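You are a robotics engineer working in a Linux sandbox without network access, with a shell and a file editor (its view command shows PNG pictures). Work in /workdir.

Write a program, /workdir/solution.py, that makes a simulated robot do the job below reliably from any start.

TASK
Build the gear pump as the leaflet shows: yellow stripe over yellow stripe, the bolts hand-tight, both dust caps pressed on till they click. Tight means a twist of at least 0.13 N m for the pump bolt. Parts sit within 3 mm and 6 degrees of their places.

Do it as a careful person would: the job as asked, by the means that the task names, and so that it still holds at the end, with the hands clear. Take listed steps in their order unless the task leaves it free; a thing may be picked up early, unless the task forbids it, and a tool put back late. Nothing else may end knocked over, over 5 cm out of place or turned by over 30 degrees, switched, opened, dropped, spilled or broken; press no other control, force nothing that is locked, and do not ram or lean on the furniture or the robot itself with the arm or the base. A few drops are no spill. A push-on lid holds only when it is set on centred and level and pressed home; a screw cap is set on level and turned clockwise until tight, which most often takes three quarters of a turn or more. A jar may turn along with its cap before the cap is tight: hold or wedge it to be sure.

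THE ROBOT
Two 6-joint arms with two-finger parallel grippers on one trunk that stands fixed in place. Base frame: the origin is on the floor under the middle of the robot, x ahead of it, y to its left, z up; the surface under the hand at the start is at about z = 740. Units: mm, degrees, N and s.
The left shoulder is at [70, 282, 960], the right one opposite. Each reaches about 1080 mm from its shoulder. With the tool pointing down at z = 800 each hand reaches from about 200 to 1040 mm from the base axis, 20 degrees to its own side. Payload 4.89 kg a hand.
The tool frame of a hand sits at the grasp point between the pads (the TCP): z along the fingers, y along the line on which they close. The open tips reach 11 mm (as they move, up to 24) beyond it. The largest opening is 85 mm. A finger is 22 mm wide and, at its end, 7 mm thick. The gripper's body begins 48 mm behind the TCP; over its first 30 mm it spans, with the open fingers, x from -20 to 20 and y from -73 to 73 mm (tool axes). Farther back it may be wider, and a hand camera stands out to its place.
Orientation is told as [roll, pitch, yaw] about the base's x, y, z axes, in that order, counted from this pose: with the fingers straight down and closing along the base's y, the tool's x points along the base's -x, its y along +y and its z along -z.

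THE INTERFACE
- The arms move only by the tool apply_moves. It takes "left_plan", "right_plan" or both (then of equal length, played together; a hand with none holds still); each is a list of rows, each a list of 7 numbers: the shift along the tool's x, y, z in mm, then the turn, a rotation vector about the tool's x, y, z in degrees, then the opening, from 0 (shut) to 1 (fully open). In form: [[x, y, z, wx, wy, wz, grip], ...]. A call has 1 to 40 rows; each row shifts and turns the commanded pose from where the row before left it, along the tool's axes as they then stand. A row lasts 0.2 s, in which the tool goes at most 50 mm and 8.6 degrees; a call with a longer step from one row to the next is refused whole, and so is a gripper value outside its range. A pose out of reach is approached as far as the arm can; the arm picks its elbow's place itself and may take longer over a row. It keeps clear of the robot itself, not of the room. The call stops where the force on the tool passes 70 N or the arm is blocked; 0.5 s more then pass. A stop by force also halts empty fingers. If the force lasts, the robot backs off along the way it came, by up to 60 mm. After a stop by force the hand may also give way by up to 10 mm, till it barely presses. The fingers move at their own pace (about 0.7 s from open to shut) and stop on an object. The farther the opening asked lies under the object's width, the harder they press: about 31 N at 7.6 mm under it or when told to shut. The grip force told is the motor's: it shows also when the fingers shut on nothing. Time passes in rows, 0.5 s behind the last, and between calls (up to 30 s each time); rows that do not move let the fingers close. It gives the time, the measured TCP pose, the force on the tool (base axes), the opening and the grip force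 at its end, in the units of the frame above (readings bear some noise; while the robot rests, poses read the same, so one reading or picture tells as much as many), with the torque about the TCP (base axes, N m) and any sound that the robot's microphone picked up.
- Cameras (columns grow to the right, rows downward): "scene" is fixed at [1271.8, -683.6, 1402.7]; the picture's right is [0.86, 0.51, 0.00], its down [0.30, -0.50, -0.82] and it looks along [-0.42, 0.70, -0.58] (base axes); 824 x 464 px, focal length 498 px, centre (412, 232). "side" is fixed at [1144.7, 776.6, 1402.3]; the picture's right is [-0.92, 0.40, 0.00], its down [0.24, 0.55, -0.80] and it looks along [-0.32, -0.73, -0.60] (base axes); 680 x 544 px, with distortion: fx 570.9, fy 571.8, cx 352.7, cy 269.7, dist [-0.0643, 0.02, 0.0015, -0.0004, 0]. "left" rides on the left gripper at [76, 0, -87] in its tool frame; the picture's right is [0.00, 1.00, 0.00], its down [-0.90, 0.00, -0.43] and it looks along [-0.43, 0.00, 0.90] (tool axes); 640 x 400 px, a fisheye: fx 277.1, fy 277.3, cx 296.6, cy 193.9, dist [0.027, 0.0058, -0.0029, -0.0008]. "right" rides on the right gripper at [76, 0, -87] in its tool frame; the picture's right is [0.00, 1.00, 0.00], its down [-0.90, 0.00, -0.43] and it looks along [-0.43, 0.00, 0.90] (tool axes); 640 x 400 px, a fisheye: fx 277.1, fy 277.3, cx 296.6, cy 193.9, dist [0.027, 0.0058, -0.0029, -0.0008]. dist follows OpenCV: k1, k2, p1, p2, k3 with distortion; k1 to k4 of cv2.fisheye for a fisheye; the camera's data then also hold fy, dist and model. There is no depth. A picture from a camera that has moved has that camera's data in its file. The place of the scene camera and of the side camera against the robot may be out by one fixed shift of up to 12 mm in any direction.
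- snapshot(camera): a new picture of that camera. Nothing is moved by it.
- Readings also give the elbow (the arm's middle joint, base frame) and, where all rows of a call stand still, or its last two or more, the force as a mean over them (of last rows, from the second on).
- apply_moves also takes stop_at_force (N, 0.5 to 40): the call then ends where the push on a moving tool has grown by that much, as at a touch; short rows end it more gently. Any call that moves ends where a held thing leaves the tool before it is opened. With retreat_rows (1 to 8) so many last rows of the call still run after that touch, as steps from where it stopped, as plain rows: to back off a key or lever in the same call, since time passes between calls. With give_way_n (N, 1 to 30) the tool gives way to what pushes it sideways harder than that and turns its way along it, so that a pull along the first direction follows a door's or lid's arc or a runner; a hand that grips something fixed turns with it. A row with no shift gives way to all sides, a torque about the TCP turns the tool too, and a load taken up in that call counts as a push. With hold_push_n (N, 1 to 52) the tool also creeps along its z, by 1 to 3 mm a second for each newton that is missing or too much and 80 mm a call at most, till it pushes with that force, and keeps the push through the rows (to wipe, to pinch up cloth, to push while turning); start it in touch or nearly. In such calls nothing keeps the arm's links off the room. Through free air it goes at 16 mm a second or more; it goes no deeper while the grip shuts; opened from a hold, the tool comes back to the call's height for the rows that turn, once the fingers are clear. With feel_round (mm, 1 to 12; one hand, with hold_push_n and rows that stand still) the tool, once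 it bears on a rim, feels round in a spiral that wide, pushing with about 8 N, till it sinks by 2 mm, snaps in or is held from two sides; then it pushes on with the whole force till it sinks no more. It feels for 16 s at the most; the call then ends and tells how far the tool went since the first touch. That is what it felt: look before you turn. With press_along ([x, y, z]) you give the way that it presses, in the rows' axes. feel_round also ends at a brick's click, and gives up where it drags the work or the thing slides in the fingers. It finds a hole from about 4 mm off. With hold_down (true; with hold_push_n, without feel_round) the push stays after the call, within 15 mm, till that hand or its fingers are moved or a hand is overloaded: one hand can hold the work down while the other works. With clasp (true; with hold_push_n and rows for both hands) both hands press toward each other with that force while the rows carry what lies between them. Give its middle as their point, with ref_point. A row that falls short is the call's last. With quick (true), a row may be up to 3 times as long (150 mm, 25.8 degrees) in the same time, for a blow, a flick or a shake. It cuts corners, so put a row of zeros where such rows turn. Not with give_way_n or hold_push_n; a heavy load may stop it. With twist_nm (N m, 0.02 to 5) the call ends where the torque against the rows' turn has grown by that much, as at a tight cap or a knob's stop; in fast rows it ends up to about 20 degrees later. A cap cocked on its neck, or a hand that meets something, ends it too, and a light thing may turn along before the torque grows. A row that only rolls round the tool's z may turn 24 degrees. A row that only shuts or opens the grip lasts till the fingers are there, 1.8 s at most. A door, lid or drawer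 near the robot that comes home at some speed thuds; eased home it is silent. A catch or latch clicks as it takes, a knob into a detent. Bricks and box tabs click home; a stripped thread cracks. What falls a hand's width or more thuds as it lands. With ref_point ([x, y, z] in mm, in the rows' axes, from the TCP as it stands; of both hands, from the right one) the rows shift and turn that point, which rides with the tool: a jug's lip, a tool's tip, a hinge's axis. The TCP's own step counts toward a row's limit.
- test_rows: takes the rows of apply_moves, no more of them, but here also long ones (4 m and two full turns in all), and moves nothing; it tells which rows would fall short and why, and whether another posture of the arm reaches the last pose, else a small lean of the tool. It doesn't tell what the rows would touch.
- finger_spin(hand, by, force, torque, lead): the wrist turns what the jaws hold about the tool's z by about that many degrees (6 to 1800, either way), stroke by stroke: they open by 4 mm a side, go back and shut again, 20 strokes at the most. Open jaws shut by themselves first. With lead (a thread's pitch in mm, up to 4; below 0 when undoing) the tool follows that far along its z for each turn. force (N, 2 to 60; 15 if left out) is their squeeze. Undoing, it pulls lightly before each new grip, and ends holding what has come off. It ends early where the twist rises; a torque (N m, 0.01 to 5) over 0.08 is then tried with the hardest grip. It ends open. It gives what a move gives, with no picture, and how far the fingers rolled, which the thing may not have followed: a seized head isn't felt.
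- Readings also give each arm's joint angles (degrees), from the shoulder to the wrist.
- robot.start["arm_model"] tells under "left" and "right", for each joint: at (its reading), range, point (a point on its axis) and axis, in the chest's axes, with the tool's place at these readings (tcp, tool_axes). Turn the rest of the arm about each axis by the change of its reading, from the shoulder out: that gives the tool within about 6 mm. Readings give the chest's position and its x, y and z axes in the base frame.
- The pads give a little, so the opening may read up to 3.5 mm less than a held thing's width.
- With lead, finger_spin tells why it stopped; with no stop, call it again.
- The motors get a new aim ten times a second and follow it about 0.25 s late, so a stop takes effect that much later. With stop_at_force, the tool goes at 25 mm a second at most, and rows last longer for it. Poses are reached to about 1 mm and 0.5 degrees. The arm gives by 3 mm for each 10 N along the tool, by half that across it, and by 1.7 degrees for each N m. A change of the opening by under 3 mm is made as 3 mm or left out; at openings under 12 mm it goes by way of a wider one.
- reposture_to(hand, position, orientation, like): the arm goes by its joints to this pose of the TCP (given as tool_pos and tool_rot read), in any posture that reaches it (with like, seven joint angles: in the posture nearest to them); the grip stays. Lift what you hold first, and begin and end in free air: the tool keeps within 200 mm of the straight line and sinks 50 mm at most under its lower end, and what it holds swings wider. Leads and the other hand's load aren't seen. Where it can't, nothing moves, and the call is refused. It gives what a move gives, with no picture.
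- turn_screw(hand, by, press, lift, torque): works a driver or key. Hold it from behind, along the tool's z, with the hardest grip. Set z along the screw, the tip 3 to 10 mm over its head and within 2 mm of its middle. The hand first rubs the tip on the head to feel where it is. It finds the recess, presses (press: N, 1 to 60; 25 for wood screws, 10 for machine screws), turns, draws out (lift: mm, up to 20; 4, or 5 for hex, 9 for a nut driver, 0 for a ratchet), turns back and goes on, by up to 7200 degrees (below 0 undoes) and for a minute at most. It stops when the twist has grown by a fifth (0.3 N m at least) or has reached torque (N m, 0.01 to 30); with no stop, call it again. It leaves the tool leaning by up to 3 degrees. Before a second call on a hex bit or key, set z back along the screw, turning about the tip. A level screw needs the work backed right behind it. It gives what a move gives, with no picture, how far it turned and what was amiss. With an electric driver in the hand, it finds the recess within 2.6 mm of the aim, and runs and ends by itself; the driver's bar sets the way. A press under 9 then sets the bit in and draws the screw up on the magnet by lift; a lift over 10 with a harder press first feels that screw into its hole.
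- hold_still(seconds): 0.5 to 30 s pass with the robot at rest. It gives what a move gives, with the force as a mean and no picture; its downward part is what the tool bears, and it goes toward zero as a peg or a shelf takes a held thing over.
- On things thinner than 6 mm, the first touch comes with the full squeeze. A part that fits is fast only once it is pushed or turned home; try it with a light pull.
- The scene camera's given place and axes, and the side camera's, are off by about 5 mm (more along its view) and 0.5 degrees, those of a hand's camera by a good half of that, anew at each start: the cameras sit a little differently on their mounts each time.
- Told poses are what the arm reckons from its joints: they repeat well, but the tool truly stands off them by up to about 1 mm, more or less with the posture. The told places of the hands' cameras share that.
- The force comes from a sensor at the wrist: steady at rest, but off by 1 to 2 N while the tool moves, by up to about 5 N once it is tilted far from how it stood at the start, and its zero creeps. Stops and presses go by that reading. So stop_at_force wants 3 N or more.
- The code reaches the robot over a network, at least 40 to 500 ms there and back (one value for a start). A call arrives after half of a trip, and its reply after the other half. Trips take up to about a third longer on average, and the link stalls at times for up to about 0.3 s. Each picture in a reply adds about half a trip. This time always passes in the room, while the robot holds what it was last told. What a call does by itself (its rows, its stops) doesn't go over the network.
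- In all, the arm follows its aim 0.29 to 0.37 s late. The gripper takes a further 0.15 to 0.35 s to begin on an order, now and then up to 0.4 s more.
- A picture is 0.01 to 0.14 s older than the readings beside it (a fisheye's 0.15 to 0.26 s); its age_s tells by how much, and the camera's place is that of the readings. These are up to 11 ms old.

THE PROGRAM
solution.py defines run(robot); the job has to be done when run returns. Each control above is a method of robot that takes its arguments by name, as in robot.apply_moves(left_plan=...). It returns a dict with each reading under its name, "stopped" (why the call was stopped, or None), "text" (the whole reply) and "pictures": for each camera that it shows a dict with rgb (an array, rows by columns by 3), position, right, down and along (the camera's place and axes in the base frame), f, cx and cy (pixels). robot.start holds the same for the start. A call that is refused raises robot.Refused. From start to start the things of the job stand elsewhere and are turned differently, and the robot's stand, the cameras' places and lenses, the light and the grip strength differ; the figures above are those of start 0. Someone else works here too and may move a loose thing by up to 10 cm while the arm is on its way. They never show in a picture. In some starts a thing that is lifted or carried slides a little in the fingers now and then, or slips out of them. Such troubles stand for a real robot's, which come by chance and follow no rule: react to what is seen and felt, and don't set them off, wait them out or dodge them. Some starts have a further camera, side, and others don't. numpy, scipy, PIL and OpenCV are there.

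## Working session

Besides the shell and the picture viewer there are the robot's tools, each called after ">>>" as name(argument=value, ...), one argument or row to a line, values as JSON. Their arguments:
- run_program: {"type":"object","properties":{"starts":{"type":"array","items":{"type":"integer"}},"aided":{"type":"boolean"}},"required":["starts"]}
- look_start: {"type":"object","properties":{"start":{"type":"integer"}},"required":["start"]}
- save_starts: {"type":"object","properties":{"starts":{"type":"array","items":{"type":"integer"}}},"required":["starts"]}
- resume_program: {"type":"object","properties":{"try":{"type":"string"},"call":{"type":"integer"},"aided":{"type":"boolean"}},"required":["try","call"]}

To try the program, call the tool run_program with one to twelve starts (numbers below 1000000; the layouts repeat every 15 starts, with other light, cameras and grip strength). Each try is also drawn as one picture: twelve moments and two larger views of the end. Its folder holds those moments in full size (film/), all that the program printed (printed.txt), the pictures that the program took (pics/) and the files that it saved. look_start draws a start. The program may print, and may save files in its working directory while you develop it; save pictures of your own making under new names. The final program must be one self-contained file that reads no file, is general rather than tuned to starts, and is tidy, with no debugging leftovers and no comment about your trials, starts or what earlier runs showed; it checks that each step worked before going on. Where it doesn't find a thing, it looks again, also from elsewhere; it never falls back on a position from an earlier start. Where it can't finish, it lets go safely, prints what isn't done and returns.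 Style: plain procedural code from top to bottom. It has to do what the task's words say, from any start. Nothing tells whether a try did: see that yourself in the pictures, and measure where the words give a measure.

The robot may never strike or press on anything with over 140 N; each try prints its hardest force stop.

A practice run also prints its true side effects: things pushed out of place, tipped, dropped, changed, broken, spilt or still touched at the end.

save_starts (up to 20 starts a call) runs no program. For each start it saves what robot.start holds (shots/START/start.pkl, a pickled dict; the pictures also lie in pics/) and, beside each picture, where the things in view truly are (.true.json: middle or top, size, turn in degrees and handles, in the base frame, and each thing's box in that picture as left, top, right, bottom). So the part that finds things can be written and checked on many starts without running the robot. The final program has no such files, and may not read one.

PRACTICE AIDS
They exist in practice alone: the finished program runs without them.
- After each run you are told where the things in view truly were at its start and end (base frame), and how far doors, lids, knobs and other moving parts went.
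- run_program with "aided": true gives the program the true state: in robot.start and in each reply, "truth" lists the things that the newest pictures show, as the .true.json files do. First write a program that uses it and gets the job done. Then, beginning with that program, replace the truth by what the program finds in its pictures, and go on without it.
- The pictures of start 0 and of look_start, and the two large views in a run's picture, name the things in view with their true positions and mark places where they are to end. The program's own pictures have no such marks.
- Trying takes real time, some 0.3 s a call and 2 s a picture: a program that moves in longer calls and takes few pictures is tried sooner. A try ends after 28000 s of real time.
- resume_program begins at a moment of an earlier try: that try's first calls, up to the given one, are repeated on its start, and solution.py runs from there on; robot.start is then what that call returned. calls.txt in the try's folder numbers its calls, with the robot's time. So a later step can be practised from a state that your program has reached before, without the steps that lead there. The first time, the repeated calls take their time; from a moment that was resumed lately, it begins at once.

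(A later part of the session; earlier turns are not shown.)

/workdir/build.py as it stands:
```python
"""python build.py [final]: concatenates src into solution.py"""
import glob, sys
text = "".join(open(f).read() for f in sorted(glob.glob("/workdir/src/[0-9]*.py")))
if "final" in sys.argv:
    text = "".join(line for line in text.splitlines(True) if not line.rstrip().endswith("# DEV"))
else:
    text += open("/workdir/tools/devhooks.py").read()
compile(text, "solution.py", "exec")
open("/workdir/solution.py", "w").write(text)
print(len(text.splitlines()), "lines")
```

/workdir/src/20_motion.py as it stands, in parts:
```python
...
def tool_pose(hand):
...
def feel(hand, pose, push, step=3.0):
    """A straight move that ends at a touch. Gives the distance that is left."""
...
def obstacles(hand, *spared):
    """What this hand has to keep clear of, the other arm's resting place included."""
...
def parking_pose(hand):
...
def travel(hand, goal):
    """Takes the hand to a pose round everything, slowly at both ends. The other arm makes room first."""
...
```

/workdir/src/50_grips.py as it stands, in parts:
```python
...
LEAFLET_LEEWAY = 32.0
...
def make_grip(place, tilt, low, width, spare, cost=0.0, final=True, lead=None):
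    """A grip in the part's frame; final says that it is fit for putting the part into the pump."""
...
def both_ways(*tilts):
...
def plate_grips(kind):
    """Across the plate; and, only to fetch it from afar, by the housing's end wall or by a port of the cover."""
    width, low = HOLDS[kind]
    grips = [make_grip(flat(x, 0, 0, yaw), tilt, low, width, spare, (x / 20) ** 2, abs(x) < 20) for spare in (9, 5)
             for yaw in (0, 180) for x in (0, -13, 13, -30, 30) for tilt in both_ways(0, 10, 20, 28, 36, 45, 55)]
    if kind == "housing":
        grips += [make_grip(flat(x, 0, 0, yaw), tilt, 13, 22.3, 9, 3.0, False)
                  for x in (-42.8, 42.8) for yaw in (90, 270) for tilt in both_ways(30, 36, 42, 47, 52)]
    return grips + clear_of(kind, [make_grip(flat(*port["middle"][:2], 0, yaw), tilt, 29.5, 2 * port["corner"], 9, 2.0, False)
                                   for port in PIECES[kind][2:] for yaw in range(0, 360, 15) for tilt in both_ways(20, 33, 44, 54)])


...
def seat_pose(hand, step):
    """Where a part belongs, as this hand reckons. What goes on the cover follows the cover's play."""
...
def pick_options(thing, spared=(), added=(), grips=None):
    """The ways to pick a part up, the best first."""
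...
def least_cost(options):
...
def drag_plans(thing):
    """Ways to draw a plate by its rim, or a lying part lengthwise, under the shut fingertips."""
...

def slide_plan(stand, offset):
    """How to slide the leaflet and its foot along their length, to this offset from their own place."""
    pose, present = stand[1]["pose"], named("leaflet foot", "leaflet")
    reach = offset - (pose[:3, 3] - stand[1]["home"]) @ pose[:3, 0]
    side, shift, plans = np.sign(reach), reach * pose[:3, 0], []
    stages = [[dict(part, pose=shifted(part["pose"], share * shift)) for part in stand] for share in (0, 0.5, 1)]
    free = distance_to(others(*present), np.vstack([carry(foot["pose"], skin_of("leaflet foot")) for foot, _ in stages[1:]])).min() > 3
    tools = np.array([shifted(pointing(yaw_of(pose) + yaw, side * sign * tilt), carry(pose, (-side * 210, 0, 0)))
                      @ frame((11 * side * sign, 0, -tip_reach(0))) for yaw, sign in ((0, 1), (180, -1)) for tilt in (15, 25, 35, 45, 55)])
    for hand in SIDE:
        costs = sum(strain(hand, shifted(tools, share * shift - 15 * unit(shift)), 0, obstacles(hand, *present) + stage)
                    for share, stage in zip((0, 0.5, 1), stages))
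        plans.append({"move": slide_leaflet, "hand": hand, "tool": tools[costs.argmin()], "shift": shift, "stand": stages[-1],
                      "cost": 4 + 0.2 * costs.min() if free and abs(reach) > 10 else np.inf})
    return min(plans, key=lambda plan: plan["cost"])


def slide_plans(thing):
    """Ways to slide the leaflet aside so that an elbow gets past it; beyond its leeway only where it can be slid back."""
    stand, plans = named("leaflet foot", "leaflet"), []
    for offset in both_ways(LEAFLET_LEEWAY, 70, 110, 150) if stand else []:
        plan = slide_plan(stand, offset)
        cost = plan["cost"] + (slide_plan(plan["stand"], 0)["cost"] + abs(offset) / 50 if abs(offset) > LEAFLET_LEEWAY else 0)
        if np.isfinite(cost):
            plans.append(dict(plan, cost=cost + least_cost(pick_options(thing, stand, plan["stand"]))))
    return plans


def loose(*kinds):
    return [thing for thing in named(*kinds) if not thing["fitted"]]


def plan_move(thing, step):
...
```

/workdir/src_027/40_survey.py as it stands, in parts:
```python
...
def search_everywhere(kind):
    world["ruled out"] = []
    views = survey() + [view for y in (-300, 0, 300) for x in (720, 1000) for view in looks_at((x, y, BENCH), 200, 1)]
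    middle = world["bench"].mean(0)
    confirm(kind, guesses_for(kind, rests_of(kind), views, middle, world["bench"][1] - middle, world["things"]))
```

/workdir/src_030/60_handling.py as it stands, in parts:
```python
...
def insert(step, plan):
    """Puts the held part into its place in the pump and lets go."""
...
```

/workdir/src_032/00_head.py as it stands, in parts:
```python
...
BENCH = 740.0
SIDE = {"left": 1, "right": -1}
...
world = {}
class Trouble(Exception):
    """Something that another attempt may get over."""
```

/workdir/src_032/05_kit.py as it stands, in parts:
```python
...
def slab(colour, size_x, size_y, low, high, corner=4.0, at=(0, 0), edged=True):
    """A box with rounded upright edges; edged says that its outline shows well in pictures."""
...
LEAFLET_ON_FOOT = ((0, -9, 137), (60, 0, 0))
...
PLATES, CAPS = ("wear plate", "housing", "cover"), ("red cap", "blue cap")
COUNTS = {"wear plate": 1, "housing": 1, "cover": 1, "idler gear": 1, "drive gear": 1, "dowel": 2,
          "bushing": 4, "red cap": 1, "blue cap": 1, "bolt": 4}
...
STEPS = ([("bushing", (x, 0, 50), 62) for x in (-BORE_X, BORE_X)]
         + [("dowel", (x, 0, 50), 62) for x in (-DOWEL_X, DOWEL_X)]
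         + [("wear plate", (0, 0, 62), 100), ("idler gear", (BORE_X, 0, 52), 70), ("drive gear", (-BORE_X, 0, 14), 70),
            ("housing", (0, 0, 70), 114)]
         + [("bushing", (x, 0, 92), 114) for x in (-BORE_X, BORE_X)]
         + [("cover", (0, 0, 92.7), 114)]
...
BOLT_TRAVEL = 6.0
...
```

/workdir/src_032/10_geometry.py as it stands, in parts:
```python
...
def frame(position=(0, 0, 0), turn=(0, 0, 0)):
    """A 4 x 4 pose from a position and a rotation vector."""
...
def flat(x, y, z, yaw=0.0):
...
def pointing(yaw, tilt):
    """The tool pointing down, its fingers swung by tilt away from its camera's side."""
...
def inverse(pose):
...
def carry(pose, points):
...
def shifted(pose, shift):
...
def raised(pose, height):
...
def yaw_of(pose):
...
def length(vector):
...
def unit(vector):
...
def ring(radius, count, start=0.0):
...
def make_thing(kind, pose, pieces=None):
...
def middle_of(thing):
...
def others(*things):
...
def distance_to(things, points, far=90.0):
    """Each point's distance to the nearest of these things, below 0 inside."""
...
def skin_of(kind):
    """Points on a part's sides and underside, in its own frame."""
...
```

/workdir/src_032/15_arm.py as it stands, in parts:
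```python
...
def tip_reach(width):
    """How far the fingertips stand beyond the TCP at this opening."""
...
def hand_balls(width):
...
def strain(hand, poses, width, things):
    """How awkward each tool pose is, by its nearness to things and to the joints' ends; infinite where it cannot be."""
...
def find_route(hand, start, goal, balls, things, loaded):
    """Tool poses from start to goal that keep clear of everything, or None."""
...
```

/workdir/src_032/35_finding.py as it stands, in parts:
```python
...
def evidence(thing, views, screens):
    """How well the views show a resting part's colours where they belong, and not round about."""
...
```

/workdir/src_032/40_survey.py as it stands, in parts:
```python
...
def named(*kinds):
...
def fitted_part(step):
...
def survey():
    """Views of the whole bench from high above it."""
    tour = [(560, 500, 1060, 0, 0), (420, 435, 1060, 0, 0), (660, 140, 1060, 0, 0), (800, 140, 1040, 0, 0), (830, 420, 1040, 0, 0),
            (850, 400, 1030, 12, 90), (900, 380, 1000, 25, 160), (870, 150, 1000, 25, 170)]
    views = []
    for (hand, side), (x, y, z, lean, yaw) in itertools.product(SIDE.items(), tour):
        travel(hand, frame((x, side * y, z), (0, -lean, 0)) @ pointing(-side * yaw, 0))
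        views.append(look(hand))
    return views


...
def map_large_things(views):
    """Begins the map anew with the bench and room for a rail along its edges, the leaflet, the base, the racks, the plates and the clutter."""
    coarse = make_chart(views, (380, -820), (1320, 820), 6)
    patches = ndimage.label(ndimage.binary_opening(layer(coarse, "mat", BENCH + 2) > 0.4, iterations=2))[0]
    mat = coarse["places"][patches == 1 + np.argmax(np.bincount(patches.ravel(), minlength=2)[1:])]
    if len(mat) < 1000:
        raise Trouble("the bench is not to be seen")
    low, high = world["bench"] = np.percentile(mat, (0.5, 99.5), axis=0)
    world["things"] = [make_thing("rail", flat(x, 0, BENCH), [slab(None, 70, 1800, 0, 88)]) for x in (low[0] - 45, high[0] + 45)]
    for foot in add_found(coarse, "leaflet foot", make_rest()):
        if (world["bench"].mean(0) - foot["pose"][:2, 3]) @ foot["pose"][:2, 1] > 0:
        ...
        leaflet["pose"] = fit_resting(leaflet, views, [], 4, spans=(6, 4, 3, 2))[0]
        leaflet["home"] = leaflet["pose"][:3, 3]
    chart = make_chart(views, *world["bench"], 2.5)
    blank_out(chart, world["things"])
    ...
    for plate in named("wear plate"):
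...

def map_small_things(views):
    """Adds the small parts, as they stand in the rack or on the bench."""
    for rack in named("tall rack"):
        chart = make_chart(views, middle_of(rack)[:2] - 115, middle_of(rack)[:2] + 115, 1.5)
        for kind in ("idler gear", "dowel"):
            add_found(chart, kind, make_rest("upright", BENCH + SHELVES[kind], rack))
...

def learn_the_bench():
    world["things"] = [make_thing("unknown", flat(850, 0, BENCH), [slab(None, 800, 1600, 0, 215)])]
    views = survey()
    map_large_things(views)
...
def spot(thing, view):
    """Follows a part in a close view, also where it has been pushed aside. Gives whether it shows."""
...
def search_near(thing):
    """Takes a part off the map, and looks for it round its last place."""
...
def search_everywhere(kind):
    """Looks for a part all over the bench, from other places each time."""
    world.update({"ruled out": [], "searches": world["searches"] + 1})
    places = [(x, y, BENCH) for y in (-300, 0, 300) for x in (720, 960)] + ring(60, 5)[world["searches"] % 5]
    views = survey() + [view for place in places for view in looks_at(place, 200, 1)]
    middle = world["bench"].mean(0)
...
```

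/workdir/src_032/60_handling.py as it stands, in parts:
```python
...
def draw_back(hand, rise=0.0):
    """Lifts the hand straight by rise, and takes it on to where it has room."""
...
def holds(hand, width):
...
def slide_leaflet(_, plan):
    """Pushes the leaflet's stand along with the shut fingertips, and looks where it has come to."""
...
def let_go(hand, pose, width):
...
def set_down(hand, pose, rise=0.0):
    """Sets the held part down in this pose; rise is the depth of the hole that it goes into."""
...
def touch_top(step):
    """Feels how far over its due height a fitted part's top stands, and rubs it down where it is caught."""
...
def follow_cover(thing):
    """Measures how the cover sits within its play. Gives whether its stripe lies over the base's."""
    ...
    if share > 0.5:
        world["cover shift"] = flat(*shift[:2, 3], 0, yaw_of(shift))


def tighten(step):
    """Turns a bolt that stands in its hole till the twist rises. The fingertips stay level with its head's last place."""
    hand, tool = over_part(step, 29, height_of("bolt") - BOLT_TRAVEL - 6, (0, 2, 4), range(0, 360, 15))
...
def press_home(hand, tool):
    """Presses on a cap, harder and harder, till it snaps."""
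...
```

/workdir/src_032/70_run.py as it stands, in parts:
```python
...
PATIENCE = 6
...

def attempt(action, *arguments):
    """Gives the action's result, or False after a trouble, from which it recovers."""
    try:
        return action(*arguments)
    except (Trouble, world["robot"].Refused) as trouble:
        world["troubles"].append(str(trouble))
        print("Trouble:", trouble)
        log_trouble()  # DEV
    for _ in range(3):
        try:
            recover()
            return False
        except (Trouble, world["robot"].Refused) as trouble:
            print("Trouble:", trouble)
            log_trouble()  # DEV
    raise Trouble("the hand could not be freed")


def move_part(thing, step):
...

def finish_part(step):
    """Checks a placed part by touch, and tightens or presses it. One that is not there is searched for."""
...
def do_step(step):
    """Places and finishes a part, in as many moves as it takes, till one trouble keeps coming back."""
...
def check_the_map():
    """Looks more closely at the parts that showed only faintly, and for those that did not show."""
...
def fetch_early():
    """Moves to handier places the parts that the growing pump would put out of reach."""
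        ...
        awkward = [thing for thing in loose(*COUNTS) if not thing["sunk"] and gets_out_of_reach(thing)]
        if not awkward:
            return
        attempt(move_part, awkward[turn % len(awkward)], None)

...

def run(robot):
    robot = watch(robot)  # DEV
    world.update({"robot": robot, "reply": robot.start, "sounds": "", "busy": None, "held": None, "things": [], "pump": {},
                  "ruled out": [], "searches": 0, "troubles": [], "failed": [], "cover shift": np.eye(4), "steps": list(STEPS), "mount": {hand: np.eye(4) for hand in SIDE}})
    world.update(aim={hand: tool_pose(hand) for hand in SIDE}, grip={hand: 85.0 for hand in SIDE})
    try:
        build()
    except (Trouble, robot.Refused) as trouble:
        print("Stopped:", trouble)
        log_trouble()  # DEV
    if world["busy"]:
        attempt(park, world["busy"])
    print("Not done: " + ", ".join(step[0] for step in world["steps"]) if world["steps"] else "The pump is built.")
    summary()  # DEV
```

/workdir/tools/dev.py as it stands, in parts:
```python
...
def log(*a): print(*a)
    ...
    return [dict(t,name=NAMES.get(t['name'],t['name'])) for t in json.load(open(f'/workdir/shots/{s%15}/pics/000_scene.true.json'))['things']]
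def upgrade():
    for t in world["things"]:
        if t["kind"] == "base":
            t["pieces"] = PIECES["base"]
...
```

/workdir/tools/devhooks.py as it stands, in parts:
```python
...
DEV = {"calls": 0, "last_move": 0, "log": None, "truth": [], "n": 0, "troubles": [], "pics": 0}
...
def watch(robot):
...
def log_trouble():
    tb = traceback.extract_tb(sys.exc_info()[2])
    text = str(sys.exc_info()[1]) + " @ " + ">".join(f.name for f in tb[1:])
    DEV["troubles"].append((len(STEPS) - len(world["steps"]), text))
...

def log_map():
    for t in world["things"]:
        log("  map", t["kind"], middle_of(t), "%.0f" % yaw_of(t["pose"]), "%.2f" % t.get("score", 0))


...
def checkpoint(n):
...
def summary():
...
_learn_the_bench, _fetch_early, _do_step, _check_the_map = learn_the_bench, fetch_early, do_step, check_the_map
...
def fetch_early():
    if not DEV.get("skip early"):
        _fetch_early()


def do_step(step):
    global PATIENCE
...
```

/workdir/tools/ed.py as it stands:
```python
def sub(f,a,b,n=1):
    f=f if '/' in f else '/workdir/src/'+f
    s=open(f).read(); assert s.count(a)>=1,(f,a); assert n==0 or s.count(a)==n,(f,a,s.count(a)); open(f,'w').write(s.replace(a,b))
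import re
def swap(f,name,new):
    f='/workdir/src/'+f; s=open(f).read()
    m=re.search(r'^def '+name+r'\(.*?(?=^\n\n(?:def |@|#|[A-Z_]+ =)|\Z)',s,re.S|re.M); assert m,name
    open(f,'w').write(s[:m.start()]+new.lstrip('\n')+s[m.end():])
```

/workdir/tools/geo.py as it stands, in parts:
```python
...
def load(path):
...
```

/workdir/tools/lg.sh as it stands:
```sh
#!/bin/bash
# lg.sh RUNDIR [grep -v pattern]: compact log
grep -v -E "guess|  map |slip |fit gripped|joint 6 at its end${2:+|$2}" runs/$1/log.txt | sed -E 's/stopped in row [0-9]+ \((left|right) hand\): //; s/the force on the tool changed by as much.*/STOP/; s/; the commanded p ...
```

```bash
cd /workdir; cat > /tmp/a.py <<'E'
import sys; sys.path.insert(0,'/workdir/tools'); sys.argv=['x','0','0']
from t31 import *
for run in runs:
    world.update(pickle.load(open(f'runs/030_start{run}/wmap.pkl','rb'))[0]); world['failed']=[]; upgrade()
    stand=named('leaflet foot','leaflet'); foot=stand[0]
    if middle_of(foot)[0]>800: continue
    print(run,'bench',world['bench'].round().tolist(),'foot',middle_of(foot).round(),round(yaw_of(foot['pose']),1),round(yaw_of(stand[1]['pose']),1))
    for o in (-150,-70,0,70,150):
        sk=carry(shifted(foot['pose'],o*stand[1]['pose'][:3,0]),skin_of('leaflet foot'))
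        print('   ',o,[(t['kind'],round(float(distance_to([t],sk).min()),1)) for t in others(*stand) if distance_to([t],sk).min()<12])
E
python /tmp/a.py
```

```text
31 bench [[446.0, -688.0], [1238.0, 686.0]] foot [542. -16. 743.] 90.0 89.5
    -150 [('rail', 9.7)]
    -70 [('rail', 10.4)]
    0 [('rail', 11.0)]
    70 [('bolt', -0.7), ('rail', 11.6)]
    150 [('bolt', -0.5)]
33 bench [[446.0, -588.0], [1238.0, 788.0]] foot [536. 128. 743.] 90.0 88.5
    -150 [('rail', 1.1)]
    -70 [('rail', 3.2)]
    0 [('rail', 5.0)]
    70 [('rail', 6.8)]
    150 [('rail', 8.9)]
39 bench [[446.0, -640.0], [1238.0, 740.0]] foot [536.  86. 743.] 90.0 91.2
    -150 [('bushing', 0.0), ('rail', 8.2)]
    -70 [('bushing', -4.3), ('rail', 6.5)]
    0 [('rail', 5.0)]
    70 [('rail', 3.5)]
    150 [('rail', 1.8)]
44 bench [[446.0, -688.0], [1238.0, 686.0]] foot [536.  20. 743.] 90.0 90.8
    -150 [('rail', 7.2)]
    -70 [('rail', 6.0)]
    0 [('rail', 5.0)]
    70 [('rail', 4.0)]
    150 [('rail', 2.8)]
36 bench [[452.0, -682.0], [1238.0, 686.0]] foot [542.  32. 743.] 87.0 85.2
    -150 [('bushing', -5.5), ('rail', -6.0)]
    -70 [('bushing', 7.4), ('rail', -6.0)]
    0 [('rail', -5.6)]
    70 [('rail', 0.3)]
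    150 [('bolt', 7.1), ('rail', 6.9)]
38 bench [[446.0, -784.0], [1238.0, 590.0]] foot [530. -88. 743.] 87.0 87.5
    -150 [('bushing', 0.5), ('rail', -6.0)]
    -70 [('bushing', -1.6), ('rail', -6.0)]
    0 [('rail', -6.0)]
    70 [('rail', -6.0)]
    150 [('rail', -4.9)]
30 bench [[446.0, -682.0], [1238.0, 686.0]] foot [536.  26. 743.] 90.0 91.0
    -150 [('rail', 7.7)]
    -70 [('rail', 6.3)]
    0 [('rail', 5.0)]
    70 [('blue cap', -6.0), ('rail', 3.7)]
    150 [('blue cap', -6.0), ('rail', 2.3)]
```

View /workdir/start0/pics/000_side.png

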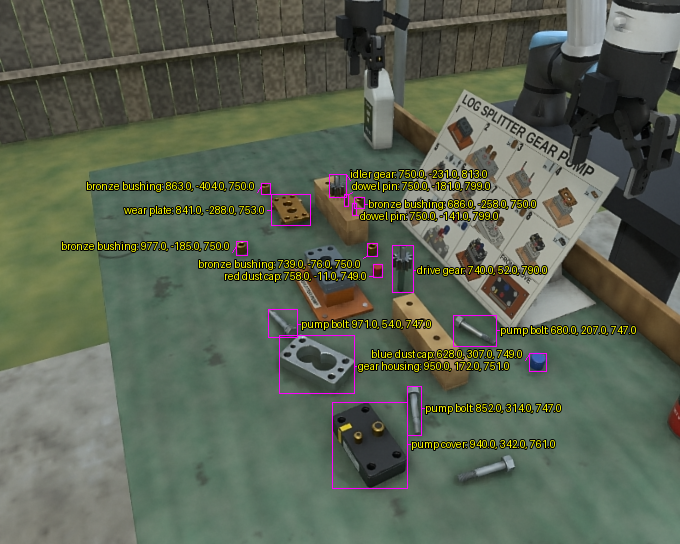

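```bash
cd /workdir; cat > /tmp/e.py <<'E'
import sys,re; sys.path.insert(0,'/workdir/tools')
from ed import *
swap('50_grips.py','slide_plan','''
def slide_plan(offset):
    """How to slide the leaflet and its foot along their length, to this offset from their own place."""
    stand, plans = named("leaflet foot", "leaflet"), []
    pose = stand[1]["pose"]
    reach = offset - (pose[:3, 3] - stand[1]["home"]) @ pose[:3, 0]
    side, shift = np.sign(reach), reach * pose[:3, 0]
    stages = {share: [dict(part, pose=shifted(part["pose"], share * shift)) for part in stand] for share in (0, 0.5, 1)}
    swept = np.vstack([carry(stages[share][0]["pose"], skin_of("leaflet foot")) for share in (0.5, 1)])
    blocked = abs(reach) < 10 or distance_to(named("clutter", "base", "low rack", "tall rack", "plate stand"), swept).min() < 0
    extra = np.inf if blocked else 4 + 6 * (distance_to(loose(*COUNTS), swept).min() < 3)
    tools = np.array([shifted(pointing(yaw_of(pose) + yaw, side * sign * tilt), carry(pose, (-side * 210, 0, 0)))
                      @ frame((11 * side * sign, 0, -tip_reach(0))) for yaw, sign in ((0, 1), (180, -1)) for tilt in (15, 25, 35, 45, 55)])
    for hand in SIDE:
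        costs = sum(strain(hand, shifted(tools, share * shift - 15 * unit(shift)), 0, obstacles(hand, *stand) + stage)
                    for share, stage in stages.items())
        plans.append({"move": slide_leaflet, "hand": hand, "tool": tools[costs.argmin()], "shift": shift, "stand": stages[1],
                      "cost": extra + 0.2 * costs.min()})
    return min(plans, key=lambda plan: plan["cost"])
''')
swap('50_grips.py','slide_plans','''
def slide_plans(thing):
    """Ways to slide the leaflet aside so that an elbow gets past it; beyond its leeway only where it can be slid back."""
    stand, things = named("leaflet foot", "leaflet"), world["things"]
    plans = {offset: slide_plan(offset) for offset in both_ways(LEAFLET_LEEWAY, 70, 110, 150) if stand}
    for offset, plan in plans.items():
        world["things"] = others(*named("leaflet foot", "leaflet")) + plan["stand"]
        if abs(offset) > LEAFLET_LEEWAY:
            plan["cost"] += slide_plan(0)["cost"] + abs(offset) / 50
        if np.isfinite(plan["cost"]):
            onward = least_cost(pick_options(thing))
            plan["cost"] += min(onward, least_cost(drag_plans(thing)) + 4) if onward > 12 and thing["kind"] in PLATES else onward
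    world["things"] = things
    return list(plans.values())
''')
sub('40_survey.py','''        leaflet["home"] = leaflet["pose"][:3, 3]
''','''        leaflet["home"], foot["pose"] = leaflet["pose"][:3, 3], leaflet["pose"] @ inverse(frame(*LEAFLET_ON_FOOT))
''')
sub('40_survey.py','''    """Views of the whole bench from high above it."""
''','''    """Views of the whole bench from high above it, from other places each time."""
    aside, world["surveys"] = [(0, 0, 0), (-25, 20, 10), (-15, -20, 20)][world["surveys"] % 3], world["surveys"] + 1
''')
sub('40_survey.py','travel(hand, frame((x, side * y, z), (0, -lean, 0)) @ pointing(-side * yaw, 0))','travel(hand, frame(np.add((x, side * y, z), aside), (0, -lean, 0)) @ pointing(-side * yaw, 0))')
sub('40_survey.py','''    world.update({"ruled out": [], "searches": world["searches"] + 1})
    places = [(x, y, BENCH) for y in (-300, 0, 300) for x in (720, 960)] + ring(60, 5)[world["searches"] % 5]
''','''    world["ruled out"] = []
    places = [(x, y, BENCH) for y in (-300, 0, 300) for x in (720, 960)] + ring(60, 5)[world["surveys"] % 5]
''')
sub('70_run.py','"searches": 0','"surveys": 0')
sub('40_survey.py','''    map_small_things(views)


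# ---''','''    map_small_things(views)
    return True


# ---''')
sub('40_survey.py','''def learn_the_bench():
''','''def learn_the_bench():
    """Maps the bench roughly, calibrates the cameras, and maps it again. Gives True when that has worked."""
''')
sub('60_handling.py','''        world["cover shift"] = flat(*shift[:2, 3], 0, yaw_of(shift))
''','''        world["cover shift"] = flat(*shift[:2, 3], 0, yaw_of(shift))
    right, wrong = (evidence(dict(thing, pose=seat @ flat(0, 0, 0, yaw)), views, []) for yaw in (0, 180))
    log("   cover stripe %.2f %.2f" % (right, wrong))  # DEV
    return wrong < right + 0.1
''')
swap('70_run.py','recover','''
def recover(on_the_spot):
    """Brings the working hand back to a known state, empty and in free air. A held part is put back, or set down on the spot."""
    hand, held = world["busy"], world["held"]
    if hand is None:
        return
    world["aim"][hand] = tool_pose(hand)
    if not held or not holds(hand, held["grip"]["width"]):
        world["held"] = None
        if held:
            held["thing"]["pose"] = shifted(held["from"], (tool_pose(hand) @ held["pose"] - held["from"])[:3, 3] * (1, 1, 0))
        draw_back(hand)
    elif on_the_spot:
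        feel(hand, raised(world["aim"][hand], BENCH - world["aim"][hand][2, 3]), 5)
        let_go(hand, tool_pose(hand) @ held["pose"], held["grip"]["open"])
    else:
        draw_back(hand, max(held["mouth"] - (tool_pose(hand) @ held["pose"])[2, 3], 0))
        set_down(hand, held["from"], held["thing"]["sunk"])
    if held:
        search_near(held["thing"])
''')
swap('70_run.py','attempt','''
def attempt(action, *arguments):
    """Gives the action's result, or False after a trouble, from which it recovers."""
    try:
        return action(*arguments)
    except Exception as trouble:
        world["troubles"].append(str(trouble))
        print("Trouble:", trouble)
        log_trouble()  # DEV
    for on_the_spot in (False, False, True, True):
        try:
            recover(on_the_spot)
            return False
        except Exception as trouble:
            print("Trouble:", trouble)
            log_trouble()  # DEV
    raise Trouble("the hand could not be freed")
''')
swap('70_run.py','finish_part','''
def unseat(thing, step, over, yaw):
    """Takes a part that sits wrongly in the pump for a loose one, so that it is lifted out and put in anew."""
    pose = raised(thing["pose"], over) @ flat(0, 0, 0, yaw)
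    thing.update(pose=pose, floor=pose[2, 3], on=named("base")[0], sunk=max(step[2] - step[1][2] - over, 1), fitted=False, confirmed=True)
    raise Trouble("the " + step[0] + " sits wrongly")


def finish_part(step):
    """Checks a placed part by touch, and tightens or presses it. One that is not there is searched for."""
    kind, thing = step[0], fitted_part(step)
    hand, tool, over = touch_top(step)
    sunk = BOLT_TRAVEL if kind == "bolt" else 0
    pressed = kind in CAPS and abs(over) < 4 and press_home(hand, tool)
    draw_back(hand, 4)
    if over < -sunk - 3:
        world["ruled out"].append(dict(thing))
        search_near(thing)
        return False
    if over > (4 if kind in CAPS else 2.2):
        unseat(thing, step, over, 0)
    if kind == "cover" and not follow_cover(thing):
        unseat(thing, step, over, 180)
    if kind == "bolt":
        tight = tighten(step)
        hand, tool, over = touch_top(step)
        draw_back(hand, 4)
        thing["pose"] = raised(seat_pose(hand, step), over)
        follow_cover(named("cover")[0])
        return tight and over < 1.5 - sunk
    return pressed or kind not in CAPS
''')
sub('70_run.py','''        if not awkward:
            return
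''','''        if not awkward or len(world["troubles"]) > PATIENCE:
            return
''')
swap('70_run.py','build','''
def put_leaflet_back():
    """Slides the leaflet home where it has been moved beyond its leeway. Gives whether it is within that."""
    for leaflet in named("leaflet"):
        if length(leaflet["pose"][:3, 3] - leaflet["home"]) > LEAFLET_LEEWAY + 8:
            plan = slide_plan(0)
            if np.isinf(plan["cost"]):
                raise Trouble("the leaflet is out of reach")
            slide_leaflet(leaflet, plan)
            return False
    return True


def build():
    if not any(attempt(learn_the_bench) for _ in range(3)):
        raise Trouble("the bench could not be mapped")
    check_the_map()
    fetch_early()
    while world["steps"]:
        do_step(world["steps"][0])
        world["steps"].pop(0)
    if not any(attempt(put_leaflet_back) for _ in range(4)):
        raise Trouble("the leaflet is not back in its place")
''')
swap('70_run.py','run','''
def run(robot):
    robot = watch(robot)  # DEV
    world.update({"robot": robot, "reply": robot.start, "sounds": "", "busy": None, "held": None, "things": [], "pump": {},
                  "ruled out": [], "surveys": 0, "troubles": [], "failed": [], "cover shift": np.eye(4), "steps": list(STEPS)})
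    world.update(aim={hand: tool_pose(hand) for hand in SIDE}, grip=dict.fromkeys(SIDE, 85.0), mount=dict.fromkeys(SIDE, np.eye(4)))
    for stage in (build, clear_the_hands):
        try:
            stage()
        except Exception as trouble:
            print("Stopped:", trouble)
            log_trouble()  # DEV
    print("Not done: " + ", ".join(step[0] for step in world["steps"]) if world["steps"] else "The pump is built.")
    summary()  # DEV
''')
sub('70_run.py','''def run(robot):''','''def clear_the_hands():
    for _ in range(3):
        if world["busy"]:
            attempt(park, world["busy"])


def run(robot):''')
sub('tools/devhooks.py'.replace('tools','/workdir/tools'),'''        log_map()
        checkpoint(-1)
''','''        log_map()
        checkpoint(-1)
    return True
''')
sub('/workdir/tools/devhooks.py','''" @ " + ">".join(f.name for f in tb[1:])''','''" @ " + ">".join(f.name for f in tb[1:]) + ("" if sys.exc_info()[0] is Trouble else " CRASH " + traceback.format_exc())''')
sub('/workdir/tools/devhooks.py','''def upgrade():
''','''def upgrade():
    world.setdefault("surveys", 1)
''')
E
python /tmp/e.py; python build.py; grep -n "dev stop" -B3 tools/devhooks.py; cat > /tmp/a.py <<'E'
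import sys; sys.path.insert(0,'/workdir/tools')
from dev import *
tour = [(560, 500, 1060, 0, 0), (420, 435, 1060, 0, 0), (660, 140, 1060, 0, 0), (800, 140, 1040, 0, 0), (830, 420, 1040, 0, 0),
            (850, 400, 1030, 12, 90), (900, 380, 1000, 25, 160), (870, 150, 1000, 25, 170)]
for run in (31,33,38,39,40,32):
  for mapped in (0,1):
    world.update(pickle.load(open(f'runs/030_start{run}/w12.pkl','rb'))[0]); upgrade(); o=''
    if not mapped: world["things"] = [make_thing("unknown", flat(850, 0, BENCH), [slab(None, 800, 1600, 0, 215)])]
    for aside in [(0, 0, 0), (-25, 20, 10), (-15, -20, 20)]:
        for hand,side in SIDE.items():
            a=parking_pose(hand)
            for x,y,z,lean,yaw in tour:
                b=frame(np.add((x, side * y, z), aside), (0, -lean, 0)) @ pointing(-side * yaw, 0)
                s=strain(hand,b[None],85,obstacles(hand))[0]; r=find_route(hand,a,b,hand_balls(85),obstacles(hand),False); a=b
                if s>1.5 or r is None: o+=f' {aside}{hand[0]}{x},{y}:{s:.1f}{r is None}'
    print(run,mapped,o)
E
python /tmp/a.py
```

```text
2358 lines
94-    pickle.dump((state(), DEV["calls"]), open("w%02d.pkl" % n if n >= 0 else "wmap.pkl", "wb"))
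95-    log("STEP", n, world["steps"][0][0], "cpu %.0f" % time.process_time())
96-    if n == DEV.get("stop"):
97:        raise Trouble("dev stop")
31 0  (-25, 20, 10)l560,500:infFalse (-25, 20, 10)l420,435:infFalse (-15, -20, 20)r560,500:infFalse (-15, -20, 20)r420,435:infFalse
31 1  (-25, 20, 10)l560,500:infFalse (-25, 20, 10)l420,435:infFalse (-15, -20, 20)r560,500:infFalse (-15, -20, 20)r420,435:infFalse
33 0  (-25, 20, 10)l560,500:infFalse (-25, 20, 10)l420,435:infFalse (-15, -20, 20)r560,500:infFalse (-15, -20, 20)r420,435:infFalse
33 1  (-25, 20, 10)l560,500:infFalse (-25, 20, 10)l420,435:infFalse (-15, -20, 20)r560,500:infFalse (-15, -20, 20)r420,435:infFalse
38 0  (-25, 20, 10)l560,500:infFalse (-25, 20, 10)l420,435:infFalse (-15, -20, 20)r560,500:infFalse (-15, -20, 20)r420,435:infFalse
38 1  (-25, 20, 10)l560,500:infFalse (-25, 20, 10)l420,435:infFalse (-15, -20, 20)r560,500:infFalse (-15, -20, 20)r420,435:infFalse
39 0  (-25, 20, 10)l560,500:infFalse (-25, 20, 10)l420,435:infFalse (-15, -20, 20)r560,500:infFalse (-15, -20, 20)r420,435:infFalse
39 1  (-25, 20, 10)l560,500:infFalse (-25, 20, 10)l420,435:infFalse (-15, -20, 20)r560,500:infFalse (-15, -20, 20)r420,435:infFalse
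40 0  (-25, 20, 10)l560,500:infFalse (-25, 20, 10)l420,435:infFalse (-15, -20, 20)r560,500:infFalse (-15, -20, 20)r420,435:infFalse
40 1  (-25, 20, 10)l560,500:infFalse (-25, 20, 10)l420,435:infFalse (-15, -20, 20)r560,500:infFalse (-15, -20, 20)r420,435:infFalse
32 0  (-25, 20, 10)l560,500:infFalse (-25, 20, 10)l420,435:infFalse (-15, -20, 20)r560,500:infFalse (-15, -20, 20)r420,435:infFalse
32 1  (-25, 20, 10)l560,500:infFalse (-25, 20, 10)l420,435:infFalse (-15, -20, 20)r560,500:infFalse (-15, -20, 20)r420,435:infFalse
```

```bash
cd /workdir; cat > /tmp/e.py <<'E'
import sys,re; sys.path.insert(0,'/workdir/tools')
from ed import *
sub('40_survey.py','''aside, world["surveys"] = [(0, 0, 0), (-25, 20, 10), (-15, -20, 20)][world["surveys"] % 3], world["surveys"] + 1''','''inward, world["surveys"] = 20 * (world["surveys"] % 3), world["surveys"] + 1''')
sub('40_survey.py','frame(np.add((x, side * y, z), aside), (0, -lean, 0))','frame((x - inward, side * (y - inward), z + inward / 2), (0, -lean, 0))')
sub('50_grips.py','''    grips = [make_grip(flat(x, 0, 0, yaw), tilt, low, width, spare, (x / 20) ** 2, abs(x) < 20) for spare in (9, 5)
             for yaw in (0, 180)''','''    grips = [make_grip(flat(x, 0, 0, yaw), tilt, low + higher, width, spare, (x / 20) ** 2 + higher, abs(x) < 20 and not higher)
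             for spare, higher in ((9, 0), (5, 0), (8, 2.5)) for yaw in (0, 180)''')
E
python /tmp/e.py; sed -n '/^def plate_grips/,/^@/p' src/50_grips.py; sed -i 's/for aside in \[.*/for aside in (20,40):/; s/b=frame(np.add((x, side \* y, z), aside)/b=frame((x-aside,side*(y-aside),z+aside\/2)/' /tmp/a.py; python /tmp/a.py; (I="1 6 94" timeout 500 python tools/t31.py 0 0 > /tmp/m0.txt &) ; I="95 102 139 165 188" timeout 500 python tools/t31.py 0 0; cat /tmp/m0.txt
```

```text
def plate_grips(kind):
    """Across the plate; and, only to fetch it from afar, by the housing's end wall or by a port of the cover."""
    width, low = HOLDS[kind]
    grips = [make_grip(flat(x, 0, 0, yaw), tilt, low + higher, width, spare, (x / 20) ** 2 + higher, abs(x) < 20 and not higher)
             for spare, higher in ((9, 0), (5, 0), (8, 2.5)) for yaw in (0, 180) for x in (0, -13, 13, -30, 30) for tilt in both_ways(0, 10, 20, 28, 36, 45, 55)]
    if kind == "housing":
        grips += [make_grip(flat(x, 0, 0, yaw), tilt, 13, 22.3, 9, 3.0, False)
                  for x in (-42.8, 42.8) for yaw in (90, 270) for tilt in both_ways(30, 36, 42, 47, 52)]
    return grips + clear_of(kind, [make_grip(flat(*port["middle"][:2], 0, yaw), tilt, 29.5, 2 * port["corner"], 9, 2.0, False)
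                                   for port in PIECES[kind][2:] for yaw in range(0, 360, 15) for tilt in both_ways(20, 33, 44, 54)])


@functools.cache
31 0 
31 1 
33 0 
33 1 
38 0 
38 1 
39 0 
39 1 
40 0 
40 1 
32 0 
32 1 
long 95 38 housing upright [1044.  -50.  751.]  SLIDE_LEAFLET r[  7. 150.] -35/19.7(12s) | r -47/10.7> r -20/0.7
long 102 33 housing upright [1068.   98.  751.]  SLIDE_LEAFLET l[  -4. -150.] -35/23.1(5s) DRAG l[-95.  55.] 54/7.9(4s) l -30/6.7> l -10/1.3
long 139 36 housing upright [1101.  -34.  751.]  SLIDE_LEAFLET r[ 3. 32.] -45/19.2(10s) | DRAG r[-30. -52.] 54/11.0(9s) r -52/7.3> r -20/0.8
long 165 38 bushing upright [1086. -188.  750.]  SLIDE_LEAFLET r[  5. 110.] -35/12.4(1s) r -52/3.4
long 188 33 housing upright [1078.   94.  751.]  SLIDE_LEAFLET l[  -4. -150.] -35/23.7(4s) DRAG l[-95.  55.] 54/8.5(3s) l -30/6.7> l -10/1.3
failed 0 of 0
long 1 38 bushing upright [1052. -173.  750.]  SLIDE_LEAFLET r[  5. 110.] -35/11.7(3s) r -52/2.4
long 6 38 housing upright [1070.  -75.  751.]  SLIDE_LEAFLET r[  7. 150.] -35/18.0(5s) | r -47/8.9> r -20/0.7
FAIL 94 39 bushing upright [1063.    6.  750.]  TROUBLE no grip
failed 1 of 0
```

```bash
cd /workdir; cat > /tmp/e.py <<'E'
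import sys,re; sys.path.insert(0,'/workdir/tools')
from ed import *
sub('/workdir/tools/devhooks.py','''        _fetch_early()
''','''        _fetch_early()
    if DEV.get("only early"):
        world["steps"] = []
''')
sub('50_grips.py','''for yaw in (0, 180) for x in (0, -13, 13, -30, 30) for tilt in both_ways(0, 10, 20, 28, 36, 45, 55)]''','''for yaw in (0, 180) for x in (0, -13, 13, -30, 30)
             for tilt in both_ways(0, 10, 20, 28, 36, 45, 55)]''')
import pickle
w,_=pickle.load(open('runs/031_start53/w00.pkl','rb')); s=pickle.load(open('runs/031_start53/s0135.pkl','rb'))['state']
w.update(aim=s['aim'],grip=s['grip'],busy=s['busy'],troubles=[],failed=[])
pickle.dump((w,135),open('data/wmap_53.pkl','wb'))
E
python /tmp/e.py; echo '{"resume":"/workdir/data/wmap_53.pkl","only early":true}' > dev.json; python build.py
```

```text
2361 lines
```

>>> resume_program(
  try="031_start53",
  call=135,
  aided=true,
)

```text
start 53: the program ran to its end; ended at 413 s after 26 calls; force stops 0; side effects: none; picture: runs/032_start53/film.png
truly, at the start (base frame, mm): bronze bushing middle [791.0, -153.0, 750.0], turned 46.0 degrees; bronze bushing middle [689.0, -204.0, 750.0], turned -35.0 degrees; bronze bushing middle [1005.0, -158.0, 750.0], turned -70.0 degrees; bronze bushing middle [604.0, -339.0, 750.0], turned -23.0 degrees; dowel pin middle [750.0, -281.0, 799.0], turned 90.0 degrees; dowel pin middle [750.0, -241.0, 799.0], turned 90.0 degrees; drive gear middle [894.0, -250.0, 790.0], turned -96.0 degrees; idler gear middle [750.0, -331.0, 813.0], turned 90.0 degrees; wear plate middle [838.0, -390.0, 753.0], turned 90.0 degrees; gear housing middle [1008.0, -71.0, 751.0], turned 153.0 degrees; pump cover middle [806.0, 303.0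, 761.0], turned 132.0 degrees; blue dust cap middle [879.0, 49.0, 749.0], turned 152.0 degrees; red dust cap middle [719.0, 215.0, 749.0], turned -154.0 degrees; pump bolt middle [768.0, -102.0, 747.0], turned -95.0 degrees; pump bolt middle [876.0, 104.0, 747.0], turned 60.0 degrees; pump bolt middle [705.0, 30.0, 747.0], turned 152.0 degrees
truly, at the end (base frame, mm): bronze bushing middle [791.0, -153.0, 750.0], turned 46.0 degrees; bronze bushing middle [689.0, -204.0, 750.0], turned -35.0 degrees; bronze bushing middle [1005.0, -158.0, 750.0], turned -70.0 degrees; bronze bushing middle [604.0, -339.0, 750.0], turned -23.0 degrees; dowel pin middle [750.0, -281.0, 799.0], turned 90.0 degrees; dowel pin middle [750.0, -241.0, 799.0], turned 90.0 degrees; drive gear middle [894.0, -250.0, 790.0], turned -96.0 degrees; idler gear middle [750.0, -331.0, 813.0], turned 90.0 degrees; wear plate middle [838.0, -390.0, 753.0], turned 90.0 degrees; gear housing middle [1068.0, -88.0, 751.0], turned 153.0 degrees; pump cover middle [806.0, 303.0, 761.0], turned 132.0 degrees; blue dust cap middle [879.0, 49.0, 749.0], turned 152.0 degrees; red dust cap middle [719.0, 215.0, 749.0], turned -154.0 degrees; pump bolt middle [768.0, -102.0, 747.0], turned -95.0 degrees; pump bolt middle [876.0, 104.0, 747.0], turned 60.0 degrees; pump bolt middle [705.0, 30.0, 747.0], turned 152.0 degrees
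The pump is built.
```

```bash
cd /workdir; W=220 tools/lg.sh 032_start53; cat runs/032_start53/printed.txt
```

```text
 135 306 resumed /workdir/data/wmap_53.pkl
 135 306 plan housing [1067.19 -87.76 751.] upright slide_leaflet right tilt 35 cost 16.2 [6.92 149.84 -0.]
 148 360 slid [(array([2.46, 148.98, -0.]), '0.85'), (array([0.96, 76.42, -0.]), '0.33'), (array([-0.92, 1.9 , 0.]), '0.29')]
 160 409 slid [(array([-6.81, -150.32, 0.]), '0.83'), (array([-3.35, -71.9 , 0.]), '0.33'), (array([-0.95, -0.15, 0.]), '0.27')]
 161 413 END 0 left; pics 4 cpu 23
The pump is built.
```

```bash
cd /workdir; echo '{"inject":{"all":0.8}}' > dev.json; python build.py
```

```text
2361 lines
```

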